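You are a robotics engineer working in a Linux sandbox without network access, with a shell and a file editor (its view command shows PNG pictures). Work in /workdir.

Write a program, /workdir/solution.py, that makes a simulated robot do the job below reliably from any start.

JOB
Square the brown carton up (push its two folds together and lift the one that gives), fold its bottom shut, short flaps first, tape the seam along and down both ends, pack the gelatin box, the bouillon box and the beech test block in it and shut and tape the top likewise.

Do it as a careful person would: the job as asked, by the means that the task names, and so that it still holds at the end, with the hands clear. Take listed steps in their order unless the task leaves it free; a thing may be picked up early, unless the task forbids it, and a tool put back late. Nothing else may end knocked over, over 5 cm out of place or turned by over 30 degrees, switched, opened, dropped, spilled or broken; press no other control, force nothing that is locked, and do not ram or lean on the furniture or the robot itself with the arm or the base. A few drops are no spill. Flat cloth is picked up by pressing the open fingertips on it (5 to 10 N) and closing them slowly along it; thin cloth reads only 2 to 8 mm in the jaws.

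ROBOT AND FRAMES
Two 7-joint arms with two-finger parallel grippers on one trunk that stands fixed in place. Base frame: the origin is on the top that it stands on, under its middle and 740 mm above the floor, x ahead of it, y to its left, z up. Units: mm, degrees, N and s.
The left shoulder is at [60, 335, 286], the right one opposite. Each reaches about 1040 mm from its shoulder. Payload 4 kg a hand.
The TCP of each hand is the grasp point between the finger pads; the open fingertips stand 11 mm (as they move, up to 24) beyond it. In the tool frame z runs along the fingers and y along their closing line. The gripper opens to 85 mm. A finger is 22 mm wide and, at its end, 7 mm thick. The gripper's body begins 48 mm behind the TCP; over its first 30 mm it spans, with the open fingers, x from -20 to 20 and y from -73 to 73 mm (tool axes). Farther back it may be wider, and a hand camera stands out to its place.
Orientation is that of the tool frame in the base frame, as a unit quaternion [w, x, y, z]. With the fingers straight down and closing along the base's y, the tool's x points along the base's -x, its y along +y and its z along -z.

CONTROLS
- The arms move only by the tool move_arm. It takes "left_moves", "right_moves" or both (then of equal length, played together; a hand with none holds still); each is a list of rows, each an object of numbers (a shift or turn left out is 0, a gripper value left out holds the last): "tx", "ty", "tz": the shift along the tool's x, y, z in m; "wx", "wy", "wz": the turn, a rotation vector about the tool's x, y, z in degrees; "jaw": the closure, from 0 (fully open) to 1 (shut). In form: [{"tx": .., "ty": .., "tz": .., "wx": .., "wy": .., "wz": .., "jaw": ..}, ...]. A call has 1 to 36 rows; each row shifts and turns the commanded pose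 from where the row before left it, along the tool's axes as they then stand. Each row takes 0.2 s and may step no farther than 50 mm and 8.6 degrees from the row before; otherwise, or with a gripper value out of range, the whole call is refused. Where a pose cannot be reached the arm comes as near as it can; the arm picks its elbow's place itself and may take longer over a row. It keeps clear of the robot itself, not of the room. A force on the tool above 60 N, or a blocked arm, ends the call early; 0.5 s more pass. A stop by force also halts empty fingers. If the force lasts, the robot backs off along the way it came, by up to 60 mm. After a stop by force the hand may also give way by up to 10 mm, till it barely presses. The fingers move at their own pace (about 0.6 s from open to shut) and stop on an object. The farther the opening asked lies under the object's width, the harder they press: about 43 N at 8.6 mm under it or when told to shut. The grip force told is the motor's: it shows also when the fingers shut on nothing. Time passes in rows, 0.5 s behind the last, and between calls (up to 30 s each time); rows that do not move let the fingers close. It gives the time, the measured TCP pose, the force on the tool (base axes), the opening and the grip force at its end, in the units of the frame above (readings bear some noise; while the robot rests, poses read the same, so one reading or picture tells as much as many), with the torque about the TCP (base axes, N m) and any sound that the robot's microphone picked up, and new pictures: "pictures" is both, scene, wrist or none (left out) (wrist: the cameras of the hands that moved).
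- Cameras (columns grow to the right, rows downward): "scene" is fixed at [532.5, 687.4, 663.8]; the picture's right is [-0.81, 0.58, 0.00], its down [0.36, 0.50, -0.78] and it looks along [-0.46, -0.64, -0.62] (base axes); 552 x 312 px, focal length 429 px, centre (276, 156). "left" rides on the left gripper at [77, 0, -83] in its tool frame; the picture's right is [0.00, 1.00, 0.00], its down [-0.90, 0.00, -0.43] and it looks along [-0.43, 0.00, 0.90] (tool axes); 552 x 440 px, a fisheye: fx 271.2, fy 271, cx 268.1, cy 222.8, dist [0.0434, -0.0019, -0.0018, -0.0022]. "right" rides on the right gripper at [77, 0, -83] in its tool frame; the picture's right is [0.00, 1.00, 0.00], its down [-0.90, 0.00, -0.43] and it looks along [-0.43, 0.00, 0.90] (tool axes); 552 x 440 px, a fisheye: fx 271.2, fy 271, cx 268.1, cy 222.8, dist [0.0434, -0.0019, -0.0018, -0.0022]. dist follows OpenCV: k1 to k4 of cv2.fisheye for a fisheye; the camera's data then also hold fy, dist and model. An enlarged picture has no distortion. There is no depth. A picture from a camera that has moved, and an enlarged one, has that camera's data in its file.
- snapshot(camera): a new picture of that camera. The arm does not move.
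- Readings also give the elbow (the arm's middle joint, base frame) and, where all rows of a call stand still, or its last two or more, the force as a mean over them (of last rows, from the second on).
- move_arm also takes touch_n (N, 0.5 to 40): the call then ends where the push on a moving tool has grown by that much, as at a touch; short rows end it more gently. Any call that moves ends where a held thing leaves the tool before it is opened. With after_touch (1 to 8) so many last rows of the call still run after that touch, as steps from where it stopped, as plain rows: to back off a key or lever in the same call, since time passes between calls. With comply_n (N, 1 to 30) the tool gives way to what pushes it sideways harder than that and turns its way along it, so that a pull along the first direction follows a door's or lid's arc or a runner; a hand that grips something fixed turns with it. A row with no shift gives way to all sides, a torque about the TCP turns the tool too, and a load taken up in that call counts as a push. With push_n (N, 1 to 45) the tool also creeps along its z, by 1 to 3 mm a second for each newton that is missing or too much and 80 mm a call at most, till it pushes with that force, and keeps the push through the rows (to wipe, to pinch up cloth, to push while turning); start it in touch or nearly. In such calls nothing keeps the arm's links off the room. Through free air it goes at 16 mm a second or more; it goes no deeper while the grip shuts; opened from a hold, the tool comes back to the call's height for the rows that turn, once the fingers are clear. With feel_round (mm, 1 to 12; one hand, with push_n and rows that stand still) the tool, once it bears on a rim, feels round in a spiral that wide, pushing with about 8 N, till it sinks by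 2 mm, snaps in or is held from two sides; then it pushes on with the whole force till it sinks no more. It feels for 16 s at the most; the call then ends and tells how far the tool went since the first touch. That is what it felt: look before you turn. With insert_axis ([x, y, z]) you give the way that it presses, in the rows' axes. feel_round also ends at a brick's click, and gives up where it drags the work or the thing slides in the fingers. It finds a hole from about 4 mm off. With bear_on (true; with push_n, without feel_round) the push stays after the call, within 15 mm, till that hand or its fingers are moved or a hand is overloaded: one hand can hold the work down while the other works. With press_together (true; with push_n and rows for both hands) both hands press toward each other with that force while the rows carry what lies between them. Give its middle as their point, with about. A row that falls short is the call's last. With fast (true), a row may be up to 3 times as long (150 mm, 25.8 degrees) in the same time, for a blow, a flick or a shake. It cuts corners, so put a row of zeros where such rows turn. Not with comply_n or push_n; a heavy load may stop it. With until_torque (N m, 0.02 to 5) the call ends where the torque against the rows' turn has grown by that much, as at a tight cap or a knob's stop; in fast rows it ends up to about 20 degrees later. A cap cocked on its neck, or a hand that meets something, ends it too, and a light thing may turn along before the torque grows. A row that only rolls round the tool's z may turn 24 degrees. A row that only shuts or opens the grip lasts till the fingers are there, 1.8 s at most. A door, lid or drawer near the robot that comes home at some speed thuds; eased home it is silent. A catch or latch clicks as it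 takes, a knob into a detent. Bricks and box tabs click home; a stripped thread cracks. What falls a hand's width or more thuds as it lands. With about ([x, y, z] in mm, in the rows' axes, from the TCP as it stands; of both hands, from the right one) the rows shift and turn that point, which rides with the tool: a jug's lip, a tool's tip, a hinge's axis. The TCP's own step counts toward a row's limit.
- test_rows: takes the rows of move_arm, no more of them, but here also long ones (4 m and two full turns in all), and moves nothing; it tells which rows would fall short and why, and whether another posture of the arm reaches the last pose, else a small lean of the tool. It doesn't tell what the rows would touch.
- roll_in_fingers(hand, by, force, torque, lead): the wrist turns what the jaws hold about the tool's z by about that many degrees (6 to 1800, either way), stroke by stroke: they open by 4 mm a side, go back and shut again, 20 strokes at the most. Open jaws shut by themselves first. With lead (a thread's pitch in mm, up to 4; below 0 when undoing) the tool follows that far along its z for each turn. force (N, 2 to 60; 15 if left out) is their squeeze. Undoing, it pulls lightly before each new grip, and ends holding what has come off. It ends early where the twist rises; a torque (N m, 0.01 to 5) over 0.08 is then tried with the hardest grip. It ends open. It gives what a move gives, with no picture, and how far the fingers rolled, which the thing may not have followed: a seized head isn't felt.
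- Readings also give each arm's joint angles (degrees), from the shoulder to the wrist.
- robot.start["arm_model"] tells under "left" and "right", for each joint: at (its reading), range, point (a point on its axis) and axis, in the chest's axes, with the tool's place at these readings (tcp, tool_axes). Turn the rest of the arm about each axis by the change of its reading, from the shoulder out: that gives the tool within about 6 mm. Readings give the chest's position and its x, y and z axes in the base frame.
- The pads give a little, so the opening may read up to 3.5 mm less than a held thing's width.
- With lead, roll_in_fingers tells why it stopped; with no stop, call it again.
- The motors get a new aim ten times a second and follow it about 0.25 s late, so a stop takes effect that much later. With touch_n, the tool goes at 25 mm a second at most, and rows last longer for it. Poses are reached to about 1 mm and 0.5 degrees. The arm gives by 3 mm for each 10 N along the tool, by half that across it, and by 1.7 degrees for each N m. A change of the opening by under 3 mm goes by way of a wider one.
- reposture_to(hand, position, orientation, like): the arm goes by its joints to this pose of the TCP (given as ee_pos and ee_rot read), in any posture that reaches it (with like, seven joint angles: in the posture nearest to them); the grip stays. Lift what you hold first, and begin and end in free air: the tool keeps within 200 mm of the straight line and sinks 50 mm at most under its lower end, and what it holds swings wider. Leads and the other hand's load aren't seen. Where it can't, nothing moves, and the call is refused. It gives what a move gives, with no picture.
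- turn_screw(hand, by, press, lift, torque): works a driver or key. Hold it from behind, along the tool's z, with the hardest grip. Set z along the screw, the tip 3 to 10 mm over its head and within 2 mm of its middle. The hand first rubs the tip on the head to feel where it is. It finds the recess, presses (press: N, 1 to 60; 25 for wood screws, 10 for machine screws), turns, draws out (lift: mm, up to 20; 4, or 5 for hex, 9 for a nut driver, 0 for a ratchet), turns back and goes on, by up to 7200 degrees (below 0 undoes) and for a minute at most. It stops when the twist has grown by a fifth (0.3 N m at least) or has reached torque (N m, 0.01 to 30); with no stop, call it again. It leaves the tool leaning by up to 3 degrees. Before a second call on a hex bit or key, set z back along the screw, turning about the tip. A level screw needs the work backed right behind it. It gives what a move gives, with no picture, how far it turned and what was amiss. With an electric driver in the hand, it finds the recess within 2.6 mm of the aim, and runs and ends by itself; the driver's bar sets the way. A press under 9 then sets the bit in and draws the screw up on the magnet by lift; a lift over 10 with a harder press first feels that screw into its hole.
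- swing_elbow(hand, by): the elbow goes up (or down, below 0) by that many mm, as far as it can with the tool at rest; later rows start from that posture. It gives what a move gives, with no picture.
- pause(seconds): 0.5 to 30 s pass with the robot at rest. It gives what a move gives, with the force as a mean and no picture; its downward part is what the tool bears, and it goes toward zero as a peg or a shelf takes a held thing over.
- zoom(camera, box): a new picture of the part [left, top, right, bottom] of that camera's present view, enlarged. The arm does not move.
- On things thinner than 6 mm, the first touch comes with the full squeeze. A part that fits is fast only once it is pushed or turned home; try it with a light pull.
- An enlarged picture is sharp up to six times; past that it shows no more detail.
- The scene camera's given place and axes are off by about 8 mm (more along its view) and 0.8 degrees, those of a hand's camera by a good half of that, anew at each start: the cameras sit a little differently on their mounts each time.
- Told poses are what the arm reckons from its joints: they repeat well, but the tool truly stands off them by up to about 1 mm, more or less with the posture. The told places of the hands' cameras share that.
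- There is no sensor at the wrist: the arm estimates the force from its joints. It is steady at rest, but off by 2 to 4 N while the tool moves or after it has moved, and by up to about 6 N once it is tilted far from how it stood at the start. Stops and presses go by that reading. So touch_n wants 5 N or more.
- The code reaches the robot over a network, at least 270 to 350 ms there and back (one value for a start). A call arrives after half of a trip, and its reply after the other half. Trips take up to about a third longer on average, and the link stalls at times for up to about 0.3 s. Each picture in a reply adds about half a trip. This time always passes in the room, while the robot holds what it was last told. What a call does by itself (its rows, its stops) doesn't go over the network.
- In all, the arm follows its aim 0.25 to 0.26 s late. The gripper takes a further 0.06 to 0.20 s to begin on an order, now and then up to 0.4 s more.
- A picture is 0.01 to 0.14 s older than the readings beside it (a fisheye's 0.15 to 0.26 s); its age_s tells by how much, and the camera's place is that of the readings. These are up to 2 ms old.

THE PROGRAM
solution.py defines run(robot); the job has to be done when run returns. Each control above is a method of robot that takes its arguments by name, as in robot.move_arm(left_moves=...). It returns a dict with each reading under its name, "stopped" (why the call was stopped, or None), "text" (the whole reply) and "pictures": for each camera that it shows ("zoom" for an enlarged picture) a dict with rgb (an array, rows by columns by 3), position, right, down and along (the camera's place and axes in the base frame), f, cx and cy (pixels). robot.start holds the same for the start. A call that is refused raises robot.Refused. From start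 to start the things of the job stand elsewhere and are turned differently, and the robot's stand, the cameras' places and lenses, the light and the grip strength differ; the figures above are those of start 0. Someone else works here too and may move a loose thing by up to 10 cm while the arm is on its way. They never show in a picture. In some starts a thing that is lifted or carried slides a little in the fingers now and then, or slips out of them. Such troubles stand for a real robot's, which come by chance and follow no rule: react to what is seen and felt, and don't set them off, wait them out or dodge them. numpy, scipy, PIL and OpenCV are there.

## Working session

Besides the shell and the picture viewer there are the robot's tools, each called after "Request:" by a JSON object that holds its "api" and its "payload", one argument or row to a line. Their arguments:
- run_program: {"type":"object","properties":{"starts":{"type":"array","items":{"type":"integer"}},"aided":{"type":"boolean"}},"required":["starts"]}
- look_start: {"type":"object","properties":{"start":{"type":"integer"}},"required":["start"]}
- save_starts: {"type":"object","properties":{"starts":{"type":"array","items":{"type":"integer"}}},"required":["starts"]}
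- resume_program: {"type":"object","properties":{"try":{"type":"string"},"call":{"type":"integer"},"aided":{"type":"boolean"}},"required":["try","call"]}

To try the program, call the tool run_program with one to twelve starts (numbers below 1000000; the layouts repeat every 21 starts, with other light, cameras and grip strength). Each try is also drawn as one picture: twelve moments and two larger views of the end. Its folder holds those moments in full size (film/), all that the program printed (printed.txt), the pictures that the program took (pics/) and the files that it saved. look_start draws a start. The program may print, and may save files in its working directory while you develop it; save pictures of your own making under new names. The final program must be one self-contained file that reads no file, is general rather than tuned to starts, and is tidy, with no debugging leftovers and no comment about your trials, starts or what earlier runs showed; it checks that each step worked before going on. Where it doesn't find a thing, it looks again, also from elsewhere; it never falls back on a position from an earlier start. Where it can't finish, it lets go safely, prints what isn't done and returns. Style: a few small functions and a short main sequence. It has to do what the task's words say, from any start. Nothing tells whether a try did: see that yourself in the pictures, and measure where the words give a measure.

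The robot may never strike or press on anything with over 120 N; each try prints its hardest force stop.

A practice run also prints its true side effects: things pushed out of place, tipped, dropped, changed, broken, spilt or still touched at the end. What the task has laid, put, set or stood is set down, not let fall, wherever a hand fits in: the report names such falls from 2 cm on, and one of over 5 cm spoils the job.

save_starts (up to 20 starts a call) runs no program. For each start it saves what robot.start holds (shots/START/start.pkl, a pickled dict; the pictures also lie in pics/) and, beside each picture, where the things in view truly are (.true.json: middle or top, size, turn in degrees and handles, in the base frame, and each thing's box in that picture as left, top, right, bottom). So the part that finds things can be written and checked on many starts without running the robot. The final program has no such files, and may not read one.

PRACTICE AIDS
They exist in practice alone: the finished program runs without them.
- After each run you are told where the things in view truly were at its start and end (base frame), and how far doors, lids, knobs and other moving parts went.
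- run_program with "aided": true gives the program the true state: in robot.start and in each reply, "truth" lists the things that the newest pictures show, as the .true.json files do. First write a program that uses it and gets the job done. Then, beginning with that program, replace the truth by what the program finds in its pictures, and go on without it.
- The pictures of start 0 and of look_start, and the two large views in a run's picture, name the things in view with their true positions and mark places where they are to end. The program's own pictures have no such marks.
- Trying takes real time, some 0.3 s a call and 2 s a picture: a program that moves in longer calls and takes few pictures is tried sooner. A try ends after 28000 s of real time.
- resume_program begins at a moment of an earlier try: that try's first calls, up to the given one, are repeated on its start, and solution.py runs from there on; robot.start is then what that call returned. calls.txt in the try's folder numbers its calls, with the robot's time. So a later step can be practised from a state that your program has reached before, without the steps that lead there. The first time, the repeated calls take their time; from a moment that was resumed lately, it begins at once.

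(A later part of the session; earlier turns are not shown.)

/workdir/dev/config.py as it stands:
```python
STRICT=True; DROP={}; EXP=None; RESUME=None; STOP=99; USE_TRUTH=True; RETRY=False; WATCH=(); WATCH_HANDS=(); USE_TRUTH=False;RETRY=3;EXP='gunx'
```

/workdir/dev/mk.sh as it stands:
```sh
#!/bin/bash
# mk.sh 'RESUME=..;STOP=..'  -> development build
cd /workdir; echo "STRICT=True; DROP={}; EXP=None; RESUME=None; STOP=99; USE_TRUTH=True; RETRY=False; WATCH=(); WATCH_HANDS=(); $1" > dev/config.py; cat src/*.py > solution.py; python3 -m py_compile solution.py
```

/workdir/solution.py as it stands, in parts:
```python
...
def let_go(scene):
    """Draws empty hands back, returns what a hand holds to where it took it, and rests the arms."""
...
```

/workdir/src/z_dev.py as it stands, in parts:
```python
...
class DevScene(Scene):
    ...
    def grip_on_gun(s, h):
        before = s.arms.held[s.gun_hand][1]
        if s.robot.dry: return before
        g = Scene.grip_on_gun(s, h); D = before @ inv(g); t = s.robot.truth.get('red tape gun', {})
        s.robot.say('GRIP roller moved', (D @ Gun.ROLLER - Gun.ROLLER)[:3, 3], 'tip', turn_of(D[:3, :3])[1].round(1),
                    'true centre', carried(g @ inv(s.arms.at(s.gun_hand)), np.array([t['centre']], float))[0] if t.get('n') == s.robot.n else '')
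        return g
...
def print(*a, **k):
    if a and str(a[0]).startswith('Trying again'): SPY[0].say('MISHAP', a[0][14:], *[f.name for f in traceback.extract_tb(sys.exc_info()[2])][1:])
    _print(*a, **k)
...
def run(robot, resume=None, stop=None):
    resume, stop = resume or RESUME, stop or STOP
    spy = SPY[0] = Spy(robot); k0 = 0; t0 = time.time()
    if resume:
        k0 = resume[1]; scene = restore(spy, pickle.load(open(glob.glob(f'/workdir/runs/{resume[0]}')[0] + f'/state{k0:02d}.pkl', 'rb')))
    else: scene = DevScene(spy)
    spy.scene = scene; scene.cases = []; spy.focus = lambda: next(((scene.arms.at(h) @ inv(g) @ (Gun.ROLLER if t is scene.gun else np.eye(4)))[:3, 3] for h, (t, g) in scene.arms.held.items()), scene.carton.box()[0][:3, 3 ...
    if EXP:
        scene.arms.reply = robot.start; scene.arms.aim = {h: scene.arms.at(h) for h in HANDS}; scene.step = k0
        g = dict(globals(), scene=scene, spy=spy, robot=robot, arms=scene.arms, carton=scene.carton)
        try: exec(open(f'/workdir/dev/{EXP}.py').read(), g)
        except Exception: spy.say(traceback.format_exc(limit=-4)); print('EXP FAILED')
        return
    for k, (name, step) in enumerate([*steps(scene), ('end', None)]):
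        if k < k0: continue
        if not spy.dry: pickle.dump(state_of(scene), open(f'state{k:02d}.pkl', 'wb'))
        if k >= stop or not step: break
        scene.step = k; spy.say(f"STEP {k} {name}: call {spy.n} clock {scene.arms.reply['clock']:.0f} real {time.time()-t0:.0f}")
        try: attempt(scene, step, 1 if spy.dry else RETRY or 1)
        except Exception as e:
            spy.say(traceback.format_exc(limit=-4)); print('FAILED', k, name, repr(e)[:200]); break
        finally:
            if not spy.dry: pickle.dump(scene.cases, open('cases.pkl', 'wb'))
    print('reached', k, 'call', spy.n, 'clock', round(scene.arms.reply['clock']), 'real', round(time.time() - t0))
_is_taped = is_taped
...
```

```bash
cd /workdir; python3 - <<'E'
s=open('src/z_dev.py').read()
s=s.replace("    print('reached', k,","    if not spy.dry:\n        with suppress(Failed, robot.Refused): let_go(scene)\n    print('reached', k,")
open('src/z_dev.py','w').write(s)
s=open('dev/mk.sh').read().replace("cat src/*.py > solution.py;","cat src/*.py | sed -e \"/^exec(open('.workdir.dev.config.py/{r dev/config.py\" -e 'd}' > solution.py;")
open('dev/mk.sh','w').write(s)
E
dev/mk.sh ''; grep -n "STRICT=" solution.py | cut -c1-80
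G(){ echo "$1 $2 $(($2+1)) sc.carton.taped_as=sc.carton.stance;sc.gun.pose=lying_at($3)@pose([-89,-18,0]);sc.gun.form=np.array([$4])*1."; }
(G 059_start42 17 202,323,51 0,0; G 059_start42 17 153,277,-89 0,0;  G 059_start42 17 234,157,111 90,-7; G 059_start42 17 182,200,-24 180,0; G 059_start42 17 211,484,6 0,0; G 059_start50 17 422,-159,65 -90,-19; G 059_start50 17 31,170,30 0,0;  G 059_start50 17 132,79,-3 0,0; G 059_start56 10 339,-336,88 0,0; G 059_start56 10 263,-244,-127 0,0; G 059_start56 10 200,-379,-77 0,0; G 059_start56 10 163,-370,-98 0,0 ) | dev/mm.sh | sed -E 's/sc.carton.*lying_at//; s/@pose.*array//'
```

```text
1909:STRICT=True; DROP={}; EXP=None; RESUME=None; STOP=99; USE_TRUTH=True; RETRY
start42 (202,323,51)([0,0])*1.  1496  [17tap l45 z141 11s] 
start42 (153,277,-89)([0,0])*1.  1510  [17tap l45 z304 10s] near17hl-tap:-10 
start42 (234,157,111)([90,-7])*1.  1556  [17tap l0 z280 10s] [17tap l25 z233 14s] near17hl-tap:-33 
start42 (182,200,-24)([180,0])*1.  1601  [17tap r20 z157 13s] [17tap l25 z285 8s] [17tap l25 z282 20s] 
start42 (211,484,6)([0,0])*1.  1562  [17tap l20 z244 15s] [17tap l25 z254 15s] near17hl-tap:-13 
start50 (31,170,30)([0,0])*1. FAILED 17 tape the top KeyError('left') reached 17 call 437 clock 1273  17put_.r:r-0T@27 
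start50 (132,79,-3)([0,0])*1.  1343  [17tap l45 z141 9s] near17hr-tap:-13 
start50 (422,-159,65)([-90,-19])*1.  1341  [17tap l20 z245 21s] near17hr-tap:-35 
start56 (339,-336,88)([0,0])*1. reached 11 call 198 clock 587  10pick.r:r-0F1@11 [10tap r45 z141 8s] 
start56 (263,-244,-127)([0,0])*1. FAILED 10 tape the bottom KeyError('right') reached 10 call 189 clock 557  
start56 (163,-370,-98)([0,0])*1. reached 11 call 217 clock 629  [10tap r30 z141 11s] 10put_.r:j4r67 [10tap r45 z395 14s] 
start56 (200,-379,-77)([0,0])*1. reached 11 call 228 clock 649  10pick.r:r1T@11 [10tap r25 z141 9s] [10tap r45 z176 21s] near10hr-tap:-10 
```

```bash
cd /workdir; sed -i 's/s.arms.held\[s.gun_hand\]/s.arms.held[h]/; s/s.arms.at(s.gun_hand)/s.arms.at(h)/' src/z_dev.py; dev/mk.sh ''
G(){ echo "$1 $2 $(($2+1)) sc.carton.taped_as=sc.carton.stance;sc.gun.pose=lying_at($3)@pose([-89,-18,0]);sc.gun.form=np.array([$4])*1."; }
(G 059_start50 17 31,170,30 0,0; G 059_start56 10 263,-244,-127 0,0; echo 059_start42 1 18; echo 059_start44 1 18 ) | dev/mm.sh | sed -E 's/sc.carton.*lying_at//; s/@pose.*array//'; rm -rf /tmp/src_061; cp -r src /tmp/src_061; dev/mk.sh "USE_TRUTH=False;RETRY=4"
```

```text
start50 (31,170,30)([0,0])*1.  1357  17put_.r:r-0T@27 [17tap r20 z141 6s] [17tap l20 z176 11s] 
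start56 (263,-244,-127)([0,0])*1. reached 11 call 222 clock 635  [10tap l0 z141 14s] 10put_.r:j4r67 [10tap r45 z395 14s] 
start42  1011  [10tap l45 z404 19s] [15bee l0 z272 7s] [17tap l45 z367 22s] near7hl-tap:-2 
start44  1094  [1gel l20 z140 14s] [2bou r0 z142 13s] 6squa.l:j4r22 10pick.r:j1r30 [10tap r58 z450 37s] [15bee l0 z270 12s] 17pick.r:j1r30 [17tap r58 z520 53s] 
```

Request:
{"api": "run_program", "payload": {
  "starts": [20,41,21,52,53,54,55,57,59,60,61,65]
}}

```text
start 20: the program ran to its end; ended at 1614 s after 552 calls; force stops 0; side effects: none; picture: runs/061_start20/film.png
truly, at the start (base frame, mm): brown carton middle [44.0, 157.0, 2.0], turned 135.0 degrees; gelatin box middle [122.0, -173.0, 15.0], turned 144.0 degrees; brown carton inside top [75.0, 189.0, 79.0], turned 135.0 degrees; bouillon box middle [279.0, -61.0, 16.0], turned 139.0 degrees; beech test block middle [135.0, -57.0, 18.0], turned 40.0 degrees; brown carton left bottom flap middle [129.0, 192.0, 8.0], turned to 0.0 degrees (shut 90.0, open 0.0); brown carton left wall middle [69.0, 132.0, 8.0], turned to 2.0 degrees (shut 90.0, open 0.0); brown carton front bottom flap middle [107.0, 220.0, 2.0], turned to 0.0 degrees (shut 90.0, open 0.0)
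truly, at the end (base frame, mm): brown carton middle [226.0, -172.0, 52.0], turned 179.0 degrees; brown carton front top flap middle [227.0, -134.0, 103.0], turned to 90.3 degrees (shut 90.0, open 0.0); blue drive gear middle [542.0, -469.0, 12.0], turned 155.0 degrees; brown carton left top flap middle [298.0, -98.0, 99.0], turned to 90.0 degrees (shut 90.0, open 0.0)
truly, parts that move: brown carton left bottom flap turns from 90 (shut) to 0 (open) degrees: 0 at the start, 0 to 165.7 on the way, 89.7 at the end; brown carton left wall turns from 90 (shut) to 0 (open) degrees: 2 at the start, 2 to 135 on the way, 87.8 at the end; brown carton front bottom flap turns from 90 (shut) to 0 (open) degrees: 0 at the start, -0.1 to 90.3 on the way, 90.1 at the end; brown carton left top flap turns from 90 (shut) to 0 (open) degrees: 0 at the start, 0 to 163.8 on the way, 90 at the end; brown carton back bottom flap turns from 90 (shut) to 0 (open) degrees: 0 at the start, 0 to 90.3 on the way, 90 at the end; brown carton front top flap turns from 90 (shut) to 0 (open) degrees: 0 at the start, -77 to 90.3 on the way, 90.3 at the end; brown carton back top flap turns from 90 (shut) to 0 (open) degrees: 0 at the start, -75.7 to 90.3 on the way, 90.2 at the end; brown carton back wall turns from 90 (shut) to 0 (open) degrees: 178 at the start, 45 to 178 on the way, 92.2 at the end
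Trying again: the fingers missed the beech test block.
reached 18 call 552 clock 1614 real 2197

start 41: the program ran to its end; ended at 1918 s after 603 calls; force stops 0; side effects: loan block was dropped, not set down; beech test block was let fall 8 cm into its place; picture: runs/061_start41/film.png
truly, at the start (base frame, mm): brown carton middle [44.0, 157.0, 2.0], turned 135.0 degrees; gelatin box middle [122.0, -173.0, 15.0], turned 144.0 degrees; brown carton inside top [75.0, 189.0, 79.0], turned 135.0 degrees; bouillon box middle [279.0, -61.0, 16.0], turned 139.0 degrees; beech test block middle [135.0, -57.0, 18.0], turned 40.0 degrees; brown carton left bottom flap middle [129.0, 192.0, 8.0], turned to 0.0 degrees (shut 90.0, open 0.0); brown carton left wall middle [69.0, 132.0, 8.0], turned to 2.0 degrees (shut 90.0, open 0.0); brown carton front bottom flap middle [107.0, 220.0, 2.0], turned to 0.0 degrees (shut 90.0, open 0.0); brown carton left top flap middle [9.0, 72.0, 8.0], turned to 0.0 degrees (shut 90.0, open 0.0)
truly, at the end (base frame, mm): brown carton middle [226.0, -162.0, 52.0], turned 178.0 degrees; gelatin box middle [192.0, -116.0, 22.0], turned 88.0 degrees; brown carton inside top [229.0, -85.0, 8.0], turned 178.0 degrees; bouillon box middle [257.0, -113.0, 23.0], turned -92.0 degrees; beech test block middle [384.0, -19.0, 20.0], turned 98.0 degrees; brown carton front top flap middle [225.0, -186.0, 133.0], turned to -38.1 degrees (shut 90.0, open 0.0); brown carton left top flap middle [336.0, -89.0, 137.0], turned to 1.5 degrees (shut 90.0, open 0.0); blue drive gear middle [543.0, -469.0, 12.0], turned 155.0 degrees
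truly, parts that move: brown carton left bottom flap turns from 90 (shut) to 0 (open) degrees: 0 at the start, 0 to 167.8 on the way, 89.8 at the end; brown carton left wall turns from 90 (shut) to 0 (open) degrees: 2 at the start, 2 to 135 on the way, 87.4 at the end; brown carton front bottom flap turns from 90 (shut) to 0 (open) degrees: 0 at the start, -1.5 to 90.3 on the way, 90.2 at the end; brown carton left top flap turns from 90 (shut) to 0 (open) degrees: 0 at the start, -0.9 to 6.5 on the way, 1.5 at the end; brown carton back bottom flap turns from 90 (shut) to 0 (open) degrees: 0 at the start, 0 to 90.3 on the way, 90 at the end; brown carton front top flap turns from 90 (shut) to 0 (open) degrees: 0 at the start, -76.4 to 2.1 on the way, -38.1 at the end; brown carton back top flap turns from 90 (shut) to 0 (open) degrees: 0 at the start, -74.5 to 2.5 on the way, -37.1 at the end; brown carton back wall turns from 90 (shut) to 0 (open) degrees: 178 at the start, 45 to 178 on the way, 92.6 at the end
Trying again: the bouillon box left the fingers.
Trying again: the fingers missed the gelatin box.
Trying again: the beech test block left the fingers.
Trying again: the beech test block came down on something.
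Trying again: the beech test block came down on something.
FAILED 15 pack the beech test block Failed('the beech test block came down on something')
reached 15 call 601 clock 1918 real 2549

start 21: the program ran to its end; ended at 1360 s after 477 calls; force stops 0; side effects: none; picture: runs/061_start21/film.png
truly, at the start (base frame, mm): brown carton middle [142.0, 80.0, 2.0], turned 90.0 degrees; gelatin box middle [57.0, -193.0, 15.0], turned -5.0 degrees; brown carton inside top [187.0, 80.0, 79.0], turned 90.0 degrees; bouillon box middle [163.0, -244.0, 16.0], turned 6.0 degrees; beech test block middle [262.0, -197.0, 18.0], turned 138.0 degrees; brown carton front bottom flap middle [231.0, 80.0, 2.0], turned to 0.0 degrees (shut 90.0, open 0.0); brown carton left bottom flap middle [227.0, 45.0, 8.0], turned to 0.0 degrees (shut 90.0, open 0.0); brown carton back bottom flap middle [231.0, 230.0, 11.0], turned to 0.0 degrees (shut 90.0, open 0.0); brown carton right bottom flap middle [227.0, 265.0, 4.0], turned to -0.0 degrees (shut 90.0, open 0.0); brown carton left wall middle [142.0, 45.0, 8.0], turned to 2.0 degrees (shut 90.0, open 0.0); brown carton back wall middle [142.0, 230.0, 11.0], turned to 178.0 degrees (shut 90.0, open 0.0)
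truly, at the end (base frame, mm): brown carton middle [236.0, -167.0, 52.0], turned -179.0 degrees; brown carton front top flap middle [236.0, -129.0, 103.0], turned to 90.3 degrees (shut 90.0, open 0.0); brown carton left top flap middle [306.0, -91.0, 99.0], turned to 90.0 degrees (shut 90.0, open 0.0)
truly, parts that move: brown carton front bottom flap turns from 90 (shut) to 0 (open) degrees: 0 at the start, -0.1 to 90.3 on the way, 90 at the end; brown carton left bottom flap turns from 90 (shut) to 0 (open) degrees: 0 at the start, 0 to 164.2 on the way, 89.7 at the end; brown carton back bottom flap turns from 90 (shut) to 0 (open) degrees: 0 at the start, 0 to 90.3 on the way, 90 at the end; brown carton right bottom flap turns from 90 (shut) to 0 (open) degrees: -0 at the start, -0 to 162.6 on the way, 89.7 at the end; brown carton left wall turns from 90 (shut) to 0 (open) degrees: 2 at the start, 2 to 135 on the way, 87.8 at the end; brown carton back wall turns from 90 (shut) to 0 (open) degrees: 178 at the start, 45 to 178 on the way, 92.2 at the end; brown carton right wall turns from 90 (shut) to 0 (open) degrees: 2 at the start, 2 to 135 on the way, 87.8 at the end; brown carton back top flap turns from 90 (shut) to 0 (open) degrees: 0 at the start, -75.5 to 90.3 on the way, 90.2 at the end
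reached 18 call 475 clock 1360 real 1886

start 52: the program ran to its end; ended at 1499 s after 512 calls; force stops 0; side effects: none; picture: runs/061_start52/film.png
truly, at the start (base frame, mm): brown carton middle [44.0, 157.0, 2.0], turned 135.0 degrees; gelatin box middle [100.0, -170.0, 15.0], turned 27.0 degrees; bouillon box middle [196.0, -2.0, 16.0], turned 80.0 degrees; beech test block middle [302.0, 76.0, 18.0], turned 50.0 degrees; brown carton left bottom flap middle [129.0, 192.0, 8.0], turned to 0.0 degrees (shut 90.0, open 0.0); brown carton left wall middle [69.0, 132.0, 8.0], turned to 2.0 degrees (shut 90.0, open 0.0); brown carton front bottom flap middle [107.0, 220.0, 2.0], turned to 0.0 degrees (shut 90.0, open 0.0); brown carton left top flap middle [9.0, 72.0, 8.0], turned to 0.0 degrees (shut 90.0, open 0.0)
truly, at the end (base frame, mm): brown carton middle [228.0, -161.0, 52.0], turned -177.0 degrees; blue drive gear middle [543.0, -469.0, 12.0], turned 155.0 degrees; brown carton front top flap middle [226.0, -123.0, 103.0], turned to 90.3 degrees (shut 90.0, open 0.0); brown carton left top flap middle [296.0, -83.0, 99.0], turned to 90.0 degrees (shut 90.0, open 0.0)
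truly, parts that move: brown carton left bottom flap turns from 90 (shut) to 0 (open) degrees: 0 at the start, 0 to 164.7 on the way, 89.7 at the end; brown carton left wall turns from 90 (shut) to 0 (open) degrees: 2 at the start, 2 to 135 on the way, 88.3 at the end; brown carton front bottom flap turns from 90 (shut) to 0 (open) degrees: 0 at the start, -0.1 to 90.3 on the way, 90 at the end; brown carton left top flap turns from 90 (shut) to 0 (open) degrees: 0 at the start, 0 to 161.3 on the way, 90 at the end; brown carton back bottom flap turns from 90 (shut) to 0 (open) degrees: 0 at the start, 0 to 90.3 on the way, 90 at the end; brown carton front top flap turns from 90 (shut) to 0 (open) degrees: 0 at the start, -77.2 to 90.3 on the way, 90.3 at the end; brown carton back top flap turns from 90 (shut) to 0 (open) degrees: 0 at the start, -75 to 90.3 on the way, 90.2 at the end; brown carton back wall turns from 90 (shut) to 0 (open) degrees: 178 at the start, 45 to 178 on the way, 91.7 at the end
reached 18 call 512 clock 1499 real 2124

start 53: the program ran to its end; ended at 1388 s after 482 calls; force stops 0; side effects: none; picture: runs/061_start53/film.png
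truly, at the start (base frame, mm): brown carton middle [142.0, 80.0, 2.0], turned 90.0 degrees; gelatin box middle [-5.0, -224.0, 15.0], turned -79.0 degrees; brown carton inside top [187.0, 80.0, 79.0], turned 90.0 degrees; bouillon box middle [128.0, -230.0, 16.0], turned 30.0 degrees; beech test block middle [217.0, -94.0, 18.0], turned -16.0 degrees; brown carton left bottom flap middle [227.0, 45.0, 8.0], turned to 0.0 degrees (shut 90.0, open 0.0); brown carton front bottom flap middle [231.0, 80.0, 2.0], turned to 0.0 degrees (shut 90.0, open 0.0); brown carton back bottom flap middle [231.0, 230.0, 11.0], turned to 0.0 degrees (shut 90.0, open 0.0); brown carton left wall middle [142.0, 45.0, 8.0], turned to 2.0 degrees (shut 90.0, open 0.0); brown carton back wall middle [142.0, 230.0, 11.0], turned to 178.0 degrees (shut 90.0, open 0.0)
truly, at the end (base frame, mm): brown carton middle [235.0, -164.0, 52.0], turned -179.0 degrees; brown carton front top flap middle [234.0, -126.0, 103.0], turned to 90.3 degrees (shut 90.0, open 0.0); brown carton left top flap middle [305.0, -88.0, 99.0], turned to 90.0 degrees (shut 90.0, open 0.0)
truly, parts that move: brown carton left bottom flap turns from 90 (shut) to 0 (open) degrees: 0 at the start, 0 to 166.6 on the way, 89.7 at the end; brown carton front bottom flap turns from 90 (shut) to 0 (open) degrees: 0 at the start, -0.1 to 90.3 on the way, 90 at the end; brown carton back bottom flap turns from 90 (shut) to 0 (open) degrees: 0 at the start, 0 to 90.3 on the way, 90 at the end; brown carton left wall turns from 90 (shut) to 0 (open) degrees: 2 at the start, 2 to 135 on the way, 87.8 at the end; brown carton back wall turns from 90 (shut) to 0 (open) degrees: 178 at the start, 45 to 178 on the way, 92.2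 at the end; brown carton back top flap turns from 90 (shut) to 0 (open) degrees: 0 at the start, -75.9 to 90.3 on the way, 90.2 at the end; brown carton front top flap turns from 90 (shut) to 0 (open) degrees: 0 at the start, -76.5 to 90.3 on the way, 90.3 at the end; brown carton left top flap turns from 90 (shut) to 0 (open) degrees: 0 at the start, 0 to 162.6 on the way, 90 at the end
reached 18 call 480 clock 1388 real 1986

start 54: the program ran to its end; ended at 1578 s after 540 calls; force stops 0; side effects: none; picture: runs/061_start54/film.png
truly, at the start (base frame, mm): brown carton middle [99.0, 123.0, 2.0], turned 123.0 degrees; gelatin box middle [85.0, -157.0, 15.0], turned 148.0 degrees; brown carton inside top [137.0, 147.0, 79.0], turned 123.0 degrees; bouillon box middle [300.0, -28.0, 16.0], turned 61.0 degrees; beech test block middle [194.0, -123.0, 18.0], turned 129.0 degrees; brown carton left bottom flap middle [190.0, 140.0, 8.0], turned to 0.0 degrees (shut 90.0, open 0.0); brown carton left wall middle [119.0, 93.0, 8.0], turned to 2.0 degrees (shut 90.0, open 0.0); brown carton front bottom flap middle [174.0, 171.0, 2.0], turned to 0.0 degrees (shut 90.0, open 0.0); brown carton back bottom flap middle [92.0, 297.0, 11.0], turned to 0.0 degrees (shut 90.0, open 0.0); brown carton left top flap middle [48.0, 47.0, 8.0], turned to 0.0 degrees (shut 90.0, open 0.0)
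truly, at the end (base frame, mm): brown carton middle [230.0, -161.0, 52.0], turned -180.0 degrees; blue drive gear middle [542.0, -469.0, 12.0], turned 155.0 degrees; brown carton front top flap middle [230.0, -123.0, 103.0], turned to 90.3 degrees (shut 90.0, open 0.0); brown carton left top flap middle [301.0, -86.0, 99.0], turned to 90.0 degrees (shut 90.0, open 0.0)
truly, parts that move: brown carton left bottom flap turns from 90 (shut) to 0 (open) degrees: 0 at the start, 0 to 167.3 on the way, 89.7 at the end; brown carton left wall turns from 90 (shut) to 0 (open) degrees: 2 at the start, 2 to 135 on the way, 87.7 at the end; brown carton front bottom flap turns from 90 (shut) to 0 (open) degrees: 0 at the start, -0.5 to 90.3 on the way, 90 at the end; brown carton back bottom flap turns from 90 (shut) to 0 (open) degrees: 0 at the start, 0 to 90.3 on the way, 90 at the end; brown carton left top flap turns from 90 (shut) to 0 (open) degrees: 0 at the start, 0 to 162.8 on the way, 90 at the end; brown carton back wall turns from 90 (shut) to 0 (open) degrees: 178 at the start, 45 to 178 on the way, 92.3 at the end; brown carton front top flap turns from 90 (shut) to 0 (open) degrees: 0 at the start, -76.6 to 90.3 on the way, 90.3 at the end; brown carton back top flap turns from 90 (shut) to 0 (open) degrees: 0 at the start, -76 to 90.3 on the way, 90.2 at the end
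reached 18 call 534 clock 1577 real 2235

start 55: the program ran to its end; ended at 1042 s after 323 calls; force stops 0; side effects: none; picture: runs/061_start55/film.png
truly, at the start (base frame, mm): brown carton middle [44.0, 157.0, 2.0], turned 135.0 degrees; gelatin box middle [83.0, -147.0, 15.0], turned 171.0 degrees; brown carton inside top [75.0, 189.0, 79.0], turned 135.0 degrees; bouillon box middle [156.0, -78.0, 16.0], turned 109.0 degrees; beech test block middle [344.0, 2.0, 18.0], turned -120.0 degrees; brown carton left bottom flap middle [129.0, 192.0, 8.0], turned to 0.0 degrees (shut 90.0, open 0.0); brown carton left wall middle [69.0, 132.0, 8.0], turned to 2.0 degrees (shut 90.0, open 0.0); brown carton front bottom flap middle [107.0, 220.0, 2.0], turned to 0.0 degrees (shut 90.0, open 0.0); brown carton left top flap middle [9.0, 72.0, 8.0], turned to 0.0 degrees (shut 90.0, open 0.0)
truly, at the end (base frame, mm): brown carton middle [229.0, -165.0, 127.0], turned 0.0 degrees; gelatin box middle [17.0, -178.0, 15.0], turned -45.0 degrees; brown carton inside top [229.0, -88.0, 171.0], turned 0.0 degrees; bouillon box middle [-224.0, 113.0, 16.0], turned 45.0 degrees; beech test block middle [418.0, -16.0, 18.0], turned -90.0 degrees; brown carton front bottom flap middle [229.0, -135.0, 200.0], turned to 53.0 degrees (shut 90.0, open 0.0); brown carton right bottom flap middle [306.0, -87.0, 174.0], turned to 88.8 degrees (shut 90.0, open 0.0); brown carton right wall middle [344.0, -89.0, 127.0], turned to 87.4 degrees (shut 90.0, open 0.0); blue drive gear middle [543.0, -469.0, 12.0], turned 155.0 degrees; brown carton left bottom flap middle [159.0, -90.0, 174.0], turned to 89.2 degrees (shut 90.0, open 0.0); brown carton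 back bottom flap middle [236.0, -42.0, 200.0], turned to 53.0 degrees (shut 90.0, open 0.0); brown carton front top flap middle [229.0, -165.0, 38.0], turned to 0.9 degrees (shut 90.0, open 0.0)
truly, parts that move: brown carton left bottom flap turns from 90 (shut) to 0 (open) degrees: 0 at the start, 0 to 167.3 on the way, 89.2 at the end; brown carton left wall turns from 90 (shut) to 0 (open) degrees: 2 at the start, 2 to 135 on the way, 87.4 at the end; brown carton front bottom flap turns from 90 (shut) to 0 (open) degrees: 0 at the start, -0.8 to 90.3 on the way, 53 at the end; brown carton left top flap turns from 90 (shut) to 0 (open) degrees: 0 at the start, 0 to 0 on the way, 0 at the end; brown carton back bottom flap turns from 90 (shut) to 0 (open) degrees: 0 at the start, 0 to 90.3 on the way, 53 at the end; brown carton back top flap turns from 90 (shut) to 0 (open) degrees: 0 at the start, 0 to 2.2 on the way, 0.4 at the end; brown carton front top flap turns from 90 (shut) to 0 (open) degrees: 0 at the start, 0 to 1.7 on the way, 0.9 at the end; brown carton back wall turns from 90 (shut) to 0 (open) degrees: 178 at the start, 45 to 178 on the way, 92.6 at the end
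Trying again: the tape gun left the fingers.
Trying again: the tape gun is not where it was.
Trying again: the tape gun is not where it was.
FAILED 10 tape the bottom Failed('the tape gun is not where it was')
reached 10 call 321 clock 1042 real 1379

start 57: the program ran to its end; ended at 1385 s after 483 calls; force stops 0; side effects: none; picture: runs/061_start57/film.png
truly, at the start (base frame, mm): brown carton middle [142.0, 80.0, 2.0], turned 90.0 degrees; gelatin box middle [152.0, -93.0, 15.0], turned -51.0 degrees; brown carton inside top [187.0, 80.0, 79.0], turned 90.0 degrees; bouillon box middle [252.0, -159.0, 16.0], turned 101.0 degrees; beech test block middle [145.0, -243.0, 18.0], turned 4.0 degrees; brown carton back bottom flap middle [231.0, 230.0, 11.0], turned to 0.0 degrees (shut 90.0, open 0.0); brown carton right bottom flap middle [227.0, 265.0, 4.0], turned to -0.0 degrees (shut 90.0, open 0.0); brown carton front bottom flap middle [231.0, 80.0, 2.0], turned to 0.0 degrees (shut 90.0, open 0.0); brown carton left bottom flap middle [227.0, 45.0, 8.0], turned to 0.0 degrees (shut 90.0, open 0.0); brown carton back wall middle [142.0, 230.0, 11.0], turned to 178.0 degrees (shut 90.0, open 0.0); brown carton right wall middle [142.0, 265.0, 4.0], turned to 2.0 degrees (shut 90.0, open 0.0)
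truly, at the end (base frame, mm): brown carton middle [229.0, -164.0, 52.0], turned -179.0 degrees; brown carton front top flap middle [229.0, -126.0, 103.0], turned to 90.3 degrees (shut 90.0, open 0.0); brown carton left top flap middle [299.0, -88.0, 99.0], turned to 90.0 degrees (shut 90.0, open 0.0)
truly, parts that move: brown carton back bottom flap turns from 90 (shut) to 0 (open) degrees: 0 at the start, 0 to 90.3 on the way, 90 at the end; brown carton right bottom flap turns from 90 (shut) to 0 (open) degrees: -0 at the start, -0 to 165.7 on the way, 89.7 at the end; brown carton front bottom flap turns from 90 (shut) to 0 (open) degrees: 0 at the start, -0.1 to 90.3 on the way, 90 at the end; brown carton left bottom flap turns from 90 (shut) to 0 (open) degrees: 0 at the start, 0 to 161.6 on the way, 89.7 at the end; brown carton back wall turns from 90 (shut) to 0 (open) degrees: 178 at the start, 45 to 178 on the way, 92.2 at the end; brown carton right wall turns from 90 (shut) to 0 (open) degrees: 2 at the start, 2 to 135 on the way, 87.8 at the end; brown carton left wall turns from 90 (shut) to 0 (open) degrees: 2 at the start, 2 to 135 on the way, 87.8 at the end; brown carton back top flap turns from 90 (shut) to 0 (open) degrees: 0 at the start, -76.3 to 90.3 on the way, 90.2 at the end
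reached 18 call 480 clock 1384 real 1954

start 59: the program ran to its end; ended at 1380 s after 444 calls; force stops 0; side effects: none; picture: runs/061_start59/film.png
truly, at the start (base frame, mm): brown carton middle [44.0, 157.0, 2.0], turned 135.0 degrees; gelatin box middle [98.0, -120.0, 15.0], turned -146.0 degrees; brown carton inside top [75.0, 189.0, 79.0], turned 135.0 degrees; bouillon box middle [217.0, 15.0, 16.0], turned 35.0 degrees; beech test block middle [313.0, 72.0, 18.0], turned -79.0 degrees; brown carton left bottom flap middle [129.0, 192.0, 8.0], turned to 0.0 degrees (shut 90.0, open 0.0)
truly, at the end (base frame, mm): brown carton middle [232.0, -166.0, 52.0], turned 179.0 degrees; gelatin box middle [-59.0, -68.0, 15.0], turned 135.0 degrees; brown carton inside top [233.0, -89.0, 8.0], turned 179.0 degrees; bouillon box middle [-177.0, 81.0, 16.0], turned -45.0 degrees; beech test block middle [415.0, -16.0, 18.0], turned 90.0 degrees; brown carton front top flap middle [232.0, -189.0, 133.0], turned to -38.3 degrees (shut 90.0, open 0.0); brown carton left top flap middle [342.0, -90.0, 137.0], turned to 0.0 degrees (shut 90.0, open 0.0); blue drive gear middle [542.0, -469.0, 12.0], turned 155.0 degrees
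truly, parts that move: brown carton left bottom flap turns from 90 (shut) to 0 (open) degrees: 0 at the start, 0 to 165.6 on the way, 89.9 at the end; brown carton front bottom flap turns from 90 (shut) to 0 (open) degrees: 0 at the start, -0.1 to 90.3 on the way, 90.3 at the end; brown carton left wall turns from 90 (shut) to 0 (open) degrees: 2 at the start, 2 to 135 on the way, 87.4 at the end; brown carton left top flap turns from 90 (shut) to 0 (open) degrees: 0 at the start, 0 to 0 on the way, 0 at the end; brown carton back bottom flap turns from 90 (shut) to 0 (open) degrees: 0 at the start, 0 to 90.3 on the way, 90.1 at the end; brown carton back top flap turns from 90 (shut) to 0 (open) degrees: 0 at the start, -76 to 1.9 on the way, -37.7 at the end; brown carton back wall turns from 90 (shut) to 0 (open) degrees: 178 at the start, 45 to 178 on the way, 92.6 at the end; brown carton front top flap turns from 90 (shut) to 0 (open) degrees: 0 at the start, -77.1 to 1.5 on the way, -38.3 at the end
Trying again: the fingers missed the gelatin box.
Trying again: no arm can reach the gelatin box.
Trying again: no arm can reach the gelatin box.
FAILED 13 pack the gelatin box OutOfReach('no arm can reach the gelatin box')
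reached 13 call 443 clock 1380 real 1809

start 60: the program ran to its end; ended at 1843 s after 610 calls; force stops 0; side effects: none; picture: runs/061_start60/film.png
truly, at the start (base frame, mm): brown carton middle [44.0, 157.0, 2.0], turned 135.0 degrees; gelatin box middle [133.0, -175.0, 15.0], turned 8.0 degrees; bouillon box middle [279.0, -71.0, 16.0], turned -33.0 degrees; beech test block middle [132.0, -54.0, 18.0], turned 53.0 degrees; brown carton left bottom flap middle [129.0, 192.0, 8.0], turned to 0.0 degrees (shut 90.0, open 0.0); brown carton left wall middle [69.0, 132.0, 8.0], turned to 2.0 degrees (shut 90.0, open 0.0); brown carton front bottom flap middle [107.0, 220.0, 2.0], turned to 0.0 degrees (shut 90.0, open 0.0); brown carton left top flap middle [9.0, 72.0, 8.0], turned to 0.0 degrees (shut 90.0, open 0.0)
truly, at the end (base frame, mm): brown carton middle [226.0, -169.0, 52.0], turned 180.0 degrees; brown carton front top flap middle [227.0, -131.0, 103.0], turned to 90.3 degrees (shut 90.0, open 0.0); blue drive gear middle [542.0, -469.0, 12.0], turned 155.0 degrees; brown carton left top flap middle [298.0, -94.0, 99.0], turned to 90.0 degrees (shut 90.0, open 0.0)
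truly, parts that move: brown carton left bottom flap turns from 90 (shut) to 0 (open) degrees: 0 at the start, 0 to 166.7 on the way, 89.7 at the end; brown carton left wall turns from 90 (shut) to 0 (open) degrees: 2 at the start, 2 to 135 on the way, 88.1 at the end; brown carton front bottom flap turns from 90 (shut) to 0 (open) degrees: 0 at the start, -0.1 to 90.3 on the way, 90 at the end; brown carton left top flap turns from 90 (shut) to 0 (open) degrees: 0 at the start, 0 to 161.6 on the way, 90 at the end; brown carton back bottom flap turns from 90 (shut) to 0 (open) degrees: 0 at the start, 0 to 90.3 on the way, 90 at the end; brown carton front top flap turns from 90 (shut) to 0 (open) degrees: 0 at the start, -76.6 to 90.3 on the way, 90.3 at the end; brown carton back top flap turns from 90 (shut) to 0 (open) degrees: 0 at the start, -76.4 to 90.3 on the way, 90.2 at the end; brown carton back wall turns from 90 (shut) to 0 (open) degrees: 178 at the start, 45 to 178 on the way, 91.9 at the end
Trying again: a move ended early (out of reach).
Trying again: a move ended early (out of reach).
reached 18 call 607 clock 1842 real 2464

start 61: the program ran to its end; ended at 438 s after 127 calls; force stops 0; side effects: loan gelatin broken; picture: runs/061_start61/film.png
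truly, at the start (base frame, mm): brown carton middle [28.0, 149.0, 2.0], turned 140.0 degrees; gelatin box middle [92.0, -200.0, 15.0], turned -104.0 degrees; brown carton inside top [57.0, 183.0, 79.0], turned 140.0 degrees; bouillon box middle [175.0, 42.0, 16.0], turned 169.0 degrees; beech test block middle [331.0, -95.0, 18.0], turned 170.0 degrees; brown carton left bottom flap middle [110.0, 191.0, 8.0], turned to 0.0 degrees (shut 90.0, open 0.0); brown carton left wall middle [55.0, 126.0, 8.0], turned to 2.0 degrees (shut 90.0, open 0.0); brown carton front bottom flap middle [85.0, 217.0, 2.0], turned to 0.0 degrees (shut 90.0, open 0.0)
truly, at the end (base frame, mm): brown carton middle [28.0, 149.0, 2.0], turned 140.0 degrees; gelatin box middle [146.0, -219.0, 15.0], turned -113.0 degrees; brown carton inside top [57.0, 183.0, 79.0], turned 140.0 degrees; bouillon box middle [175.0, 42.0, 16.0], turned 169.0 degrees; beech test block middle [331.0, -95.0, 18.0], turned 170.0 degrees; blue drive gear middle [543.0, -469.0, 12.0], turned 155.0 degrees
truly, parts that move: brown carton left bottom flap turns from 90 (shut) to 0 (open) degrees: 0 at the start, 0 to 0 on the way, 0 at the end; brown carton left wall turns from 90 (shut) to 0 (open) degrees: 2 at the start, 2 to 2 on the way, 2 at the end; brown carton front bottom flap turns from 90 (shut) to 0 (open) degrees: 0 at the start, 0 to 0 on the way, 0 at the end; brown carton left top flap turns from 90 (shut) to 0 (open) degrees: 0 at the start, 0 to 0 on the way, 0 at the end; brown carton front top flap turns from 90 (shut) to 0 (open) degrees: 0 at the start, 0 to 0 on the way, 0 at the end; brown carton back top flap turns from 90 (shut) to 0 (open) degrees: 0 at the start, 0 to 0 on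 the way, 0 at the end
Trying again: a hand met something on its way.
Trying again: the fingers missed the gelatin box.
Trying again: the fingers missed the gelatin box.
FAILED 1 move the gelatin box out of the way Failed('the fingers missed the gelatin box')
reached 1 call 127 clock 438 real 539

start 65: the program ran to its end; ended at 958 s after 304 calls; force stops 0; side effects: none; picture: runs/061_start65/film.png
truly, at the start (base frame, mm): brown carton middle [164.0, -35.0, 2.0], turned -85.0 degrees; gelatin box middle [317.0, 240.0, 15.0], turned 72.0 degrees; brown carton inside top [120.0, -39.0, 79.0], turned -85.0 degrees; bouillon box middle [62.0, 139.0, 16.0], turned 95.0 degrees; beech test block middle [119.0, 230.0, 18.0], turned 38.0 degrees; carton leaflet middle [514.0, -6.0, 133.0], turned -89.0 degrees; brown carton left top flap middle [246.0, 8.0, 8.0], turned to 0.0 degrees (shut 90.0, open 0.0); brown carton front top flap middle [253.0, -27.0, 2.0], turned to 0.0 degrees (shut 90.0, open 0.0); brown carton back top flap middle [266.0, -176.0, 11.0], turned to 0.0 degrees (shut 90.0, open 0.0); brown carton left wall middle [161.0, 0.0, 8.0], turned to 2.0 degrees (shut 90.0, open 0.0); brown carton back wall middle [177.0, -184.0, 11.0], turned to 178.0 degrees (shut 90.0, open 0.0); brown carton left bottom flap middle [76.0, -8.0, 8.0], turned to 0.0 degrees (shut 90.0, open 0.0); brown carton front bottom flap middle [76.0, -43.0, 2.0], turned to 0.0 degrees (shut 90.0, open 0.0); brown carton back bottom flap middle [89.0, -192.0, 11.0], turned to 0.0 degrees (shut 90.0, open 0.0)
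truly, at the end (base frame, mm): brown carton middle [153.0, 74.0, 127.0], turned -90.0 degrees; gelatin box middle [432.0, 272.0, 15.0], turned -45.0 degrees; bouillon box middle [464.0, 384.0, 16.0], turned -45.0 degrees; beech test block middle [-31.0, 207.0, 18.0], turned 45.0 degrees; brown carton left bottom flap middle [229.0, 147.0, 174.0], turned to 88.4 degrees (shut 90.0, open 0.0); brown carton left wall middle [229.0, 185.0, 127.0], turned to 89.0 degrees (shut 90.0, open 0.0); red tape gun middle [202.0, -493.0, 29.0], turned -10.0 degrees; brown carton back bottom flap middle [280.0, 72.0, 205.0], turned to 43.6 degrees (shut 90.0, open 0.0); brown carton front bottom flap middle [180.0, 74.0, 204.0], turned to 44.5 degrees (shut 90.0, open 0.0); brown carton left top flap middle [229.0, 185.0, 42.0], turned to 0.0 degrees (shut 90.0, open 0.0); brown carton back wall middle [307.0, 73.0, 127.0], turned to 91.0 degrees (shut 90.0, open 0.0)
truly, parts that move: brown carton left top flap turns from 90 (shut) to 0 (open) degrees: 0 at the start, 0 to 0 on the way, 0 at the end; brown carton front top flap turns from 90 (shut) to 0 (open) degrees: 0 at the start, 0 to 1.5 on the way, 1.5 at the end; brown carton back top flap turns from 90 (shut) to 0 (open) degrees: 0 at the start, -0.5 to 2.4 on the way, 1.3 at the end; brown carton left wall turns from 90 (shut) to 0 (open) degrees: 2 at the start, 2 to 135 on the way, 89 at the end; brown carton back wall turns from 90 (shut) to 0 (open) degrees: 178 at the start, 45 to 178 on the way, 91 at the end; brown carton left bottom flap turns from 90 (shut) to 0 (open) degrees: 0 at the start, 0 to 165.7 on the way, 88.4 at the end; brown carton front bottom flap turns from 90 (shut) to 0 (open) degrees: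 0 at the start, -0.2 to 87.8 on the way, 44.5 at the end; brown carton back bottom flap turns from 90 (shut) to 0 (open) degrees: 0 at the start, 0 to 86.3 on the way, 43.6 at the end
Trying again: the fingers missed the tape gun.
Trying again: the fingers missed the tape gun.
Trying again: the fingers missed the tape gun.
FAILED 10 tape the bottom Failed('the fingers missed the tape gun')
reached 10 call 304 clock 958 real 1207
```

```bash
cd /workdir && ls && wc -l src/*.py && cat dev/lg.sh && cat dev/mk.sh
```

```text
__pycache__
dev
pics
runs
shots
solution.py
src
start0
   141 src/a_geometry.py
   434 src/b_motion.py
   116 src/c_vision.py
   138 src/d_things.py
   251 src/e_scene.py
   745 src/f_job.py
    80 src/g_main.py
   143 src/z_dev.py
  2048 total
#!/bin/bash
# lg.sh RUN [from-step] [hops] : compact log
sed -n "/STEP ${2:-}/,\$p" /workdir/runs/$1/log.txt | if [ -z "$3" ]; then grep -v ' hop .*off=[0-9] $'; else cat; fi | grep -E '^( +#|  REF|[A-Za-z<])' | grep -v '^Traceback' | sed -E 's/stopped in row ([0-9]+) \((.)[a-z]* hand\): the force on the tool changed.*/TOUCH \2\1/; s/true form/true/; s/ +/ /g; s/\[ /[/g; s/ \]/]/g; s/ok=True //; s/ [0-9.]+s at/ at/; s/hardest press.*//; s/it found no way there; nothing moved//; s/; the c[a-z ]*$//; s/ true \[\]//; s/stops so far.*//' | cut -c1-160
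#!/bin/bash
# mk.sh 'RESUME=..;STOP=..'  -> development build
cd /workdir; echo "STRICT=True; DROP={}; EXP=None; RESUME=None; STOP=99; USE_TRUTH=True; RETRY=False; WATCH=(); WATCH_HANDS=(); $1" > dev/config.py; cat src/*.py | sed -e "/^exec(open('.workdir.dev.config.py/{r dev/config.py" -e 'd}' > solution.py; python3 -m py_compile solution.py
```

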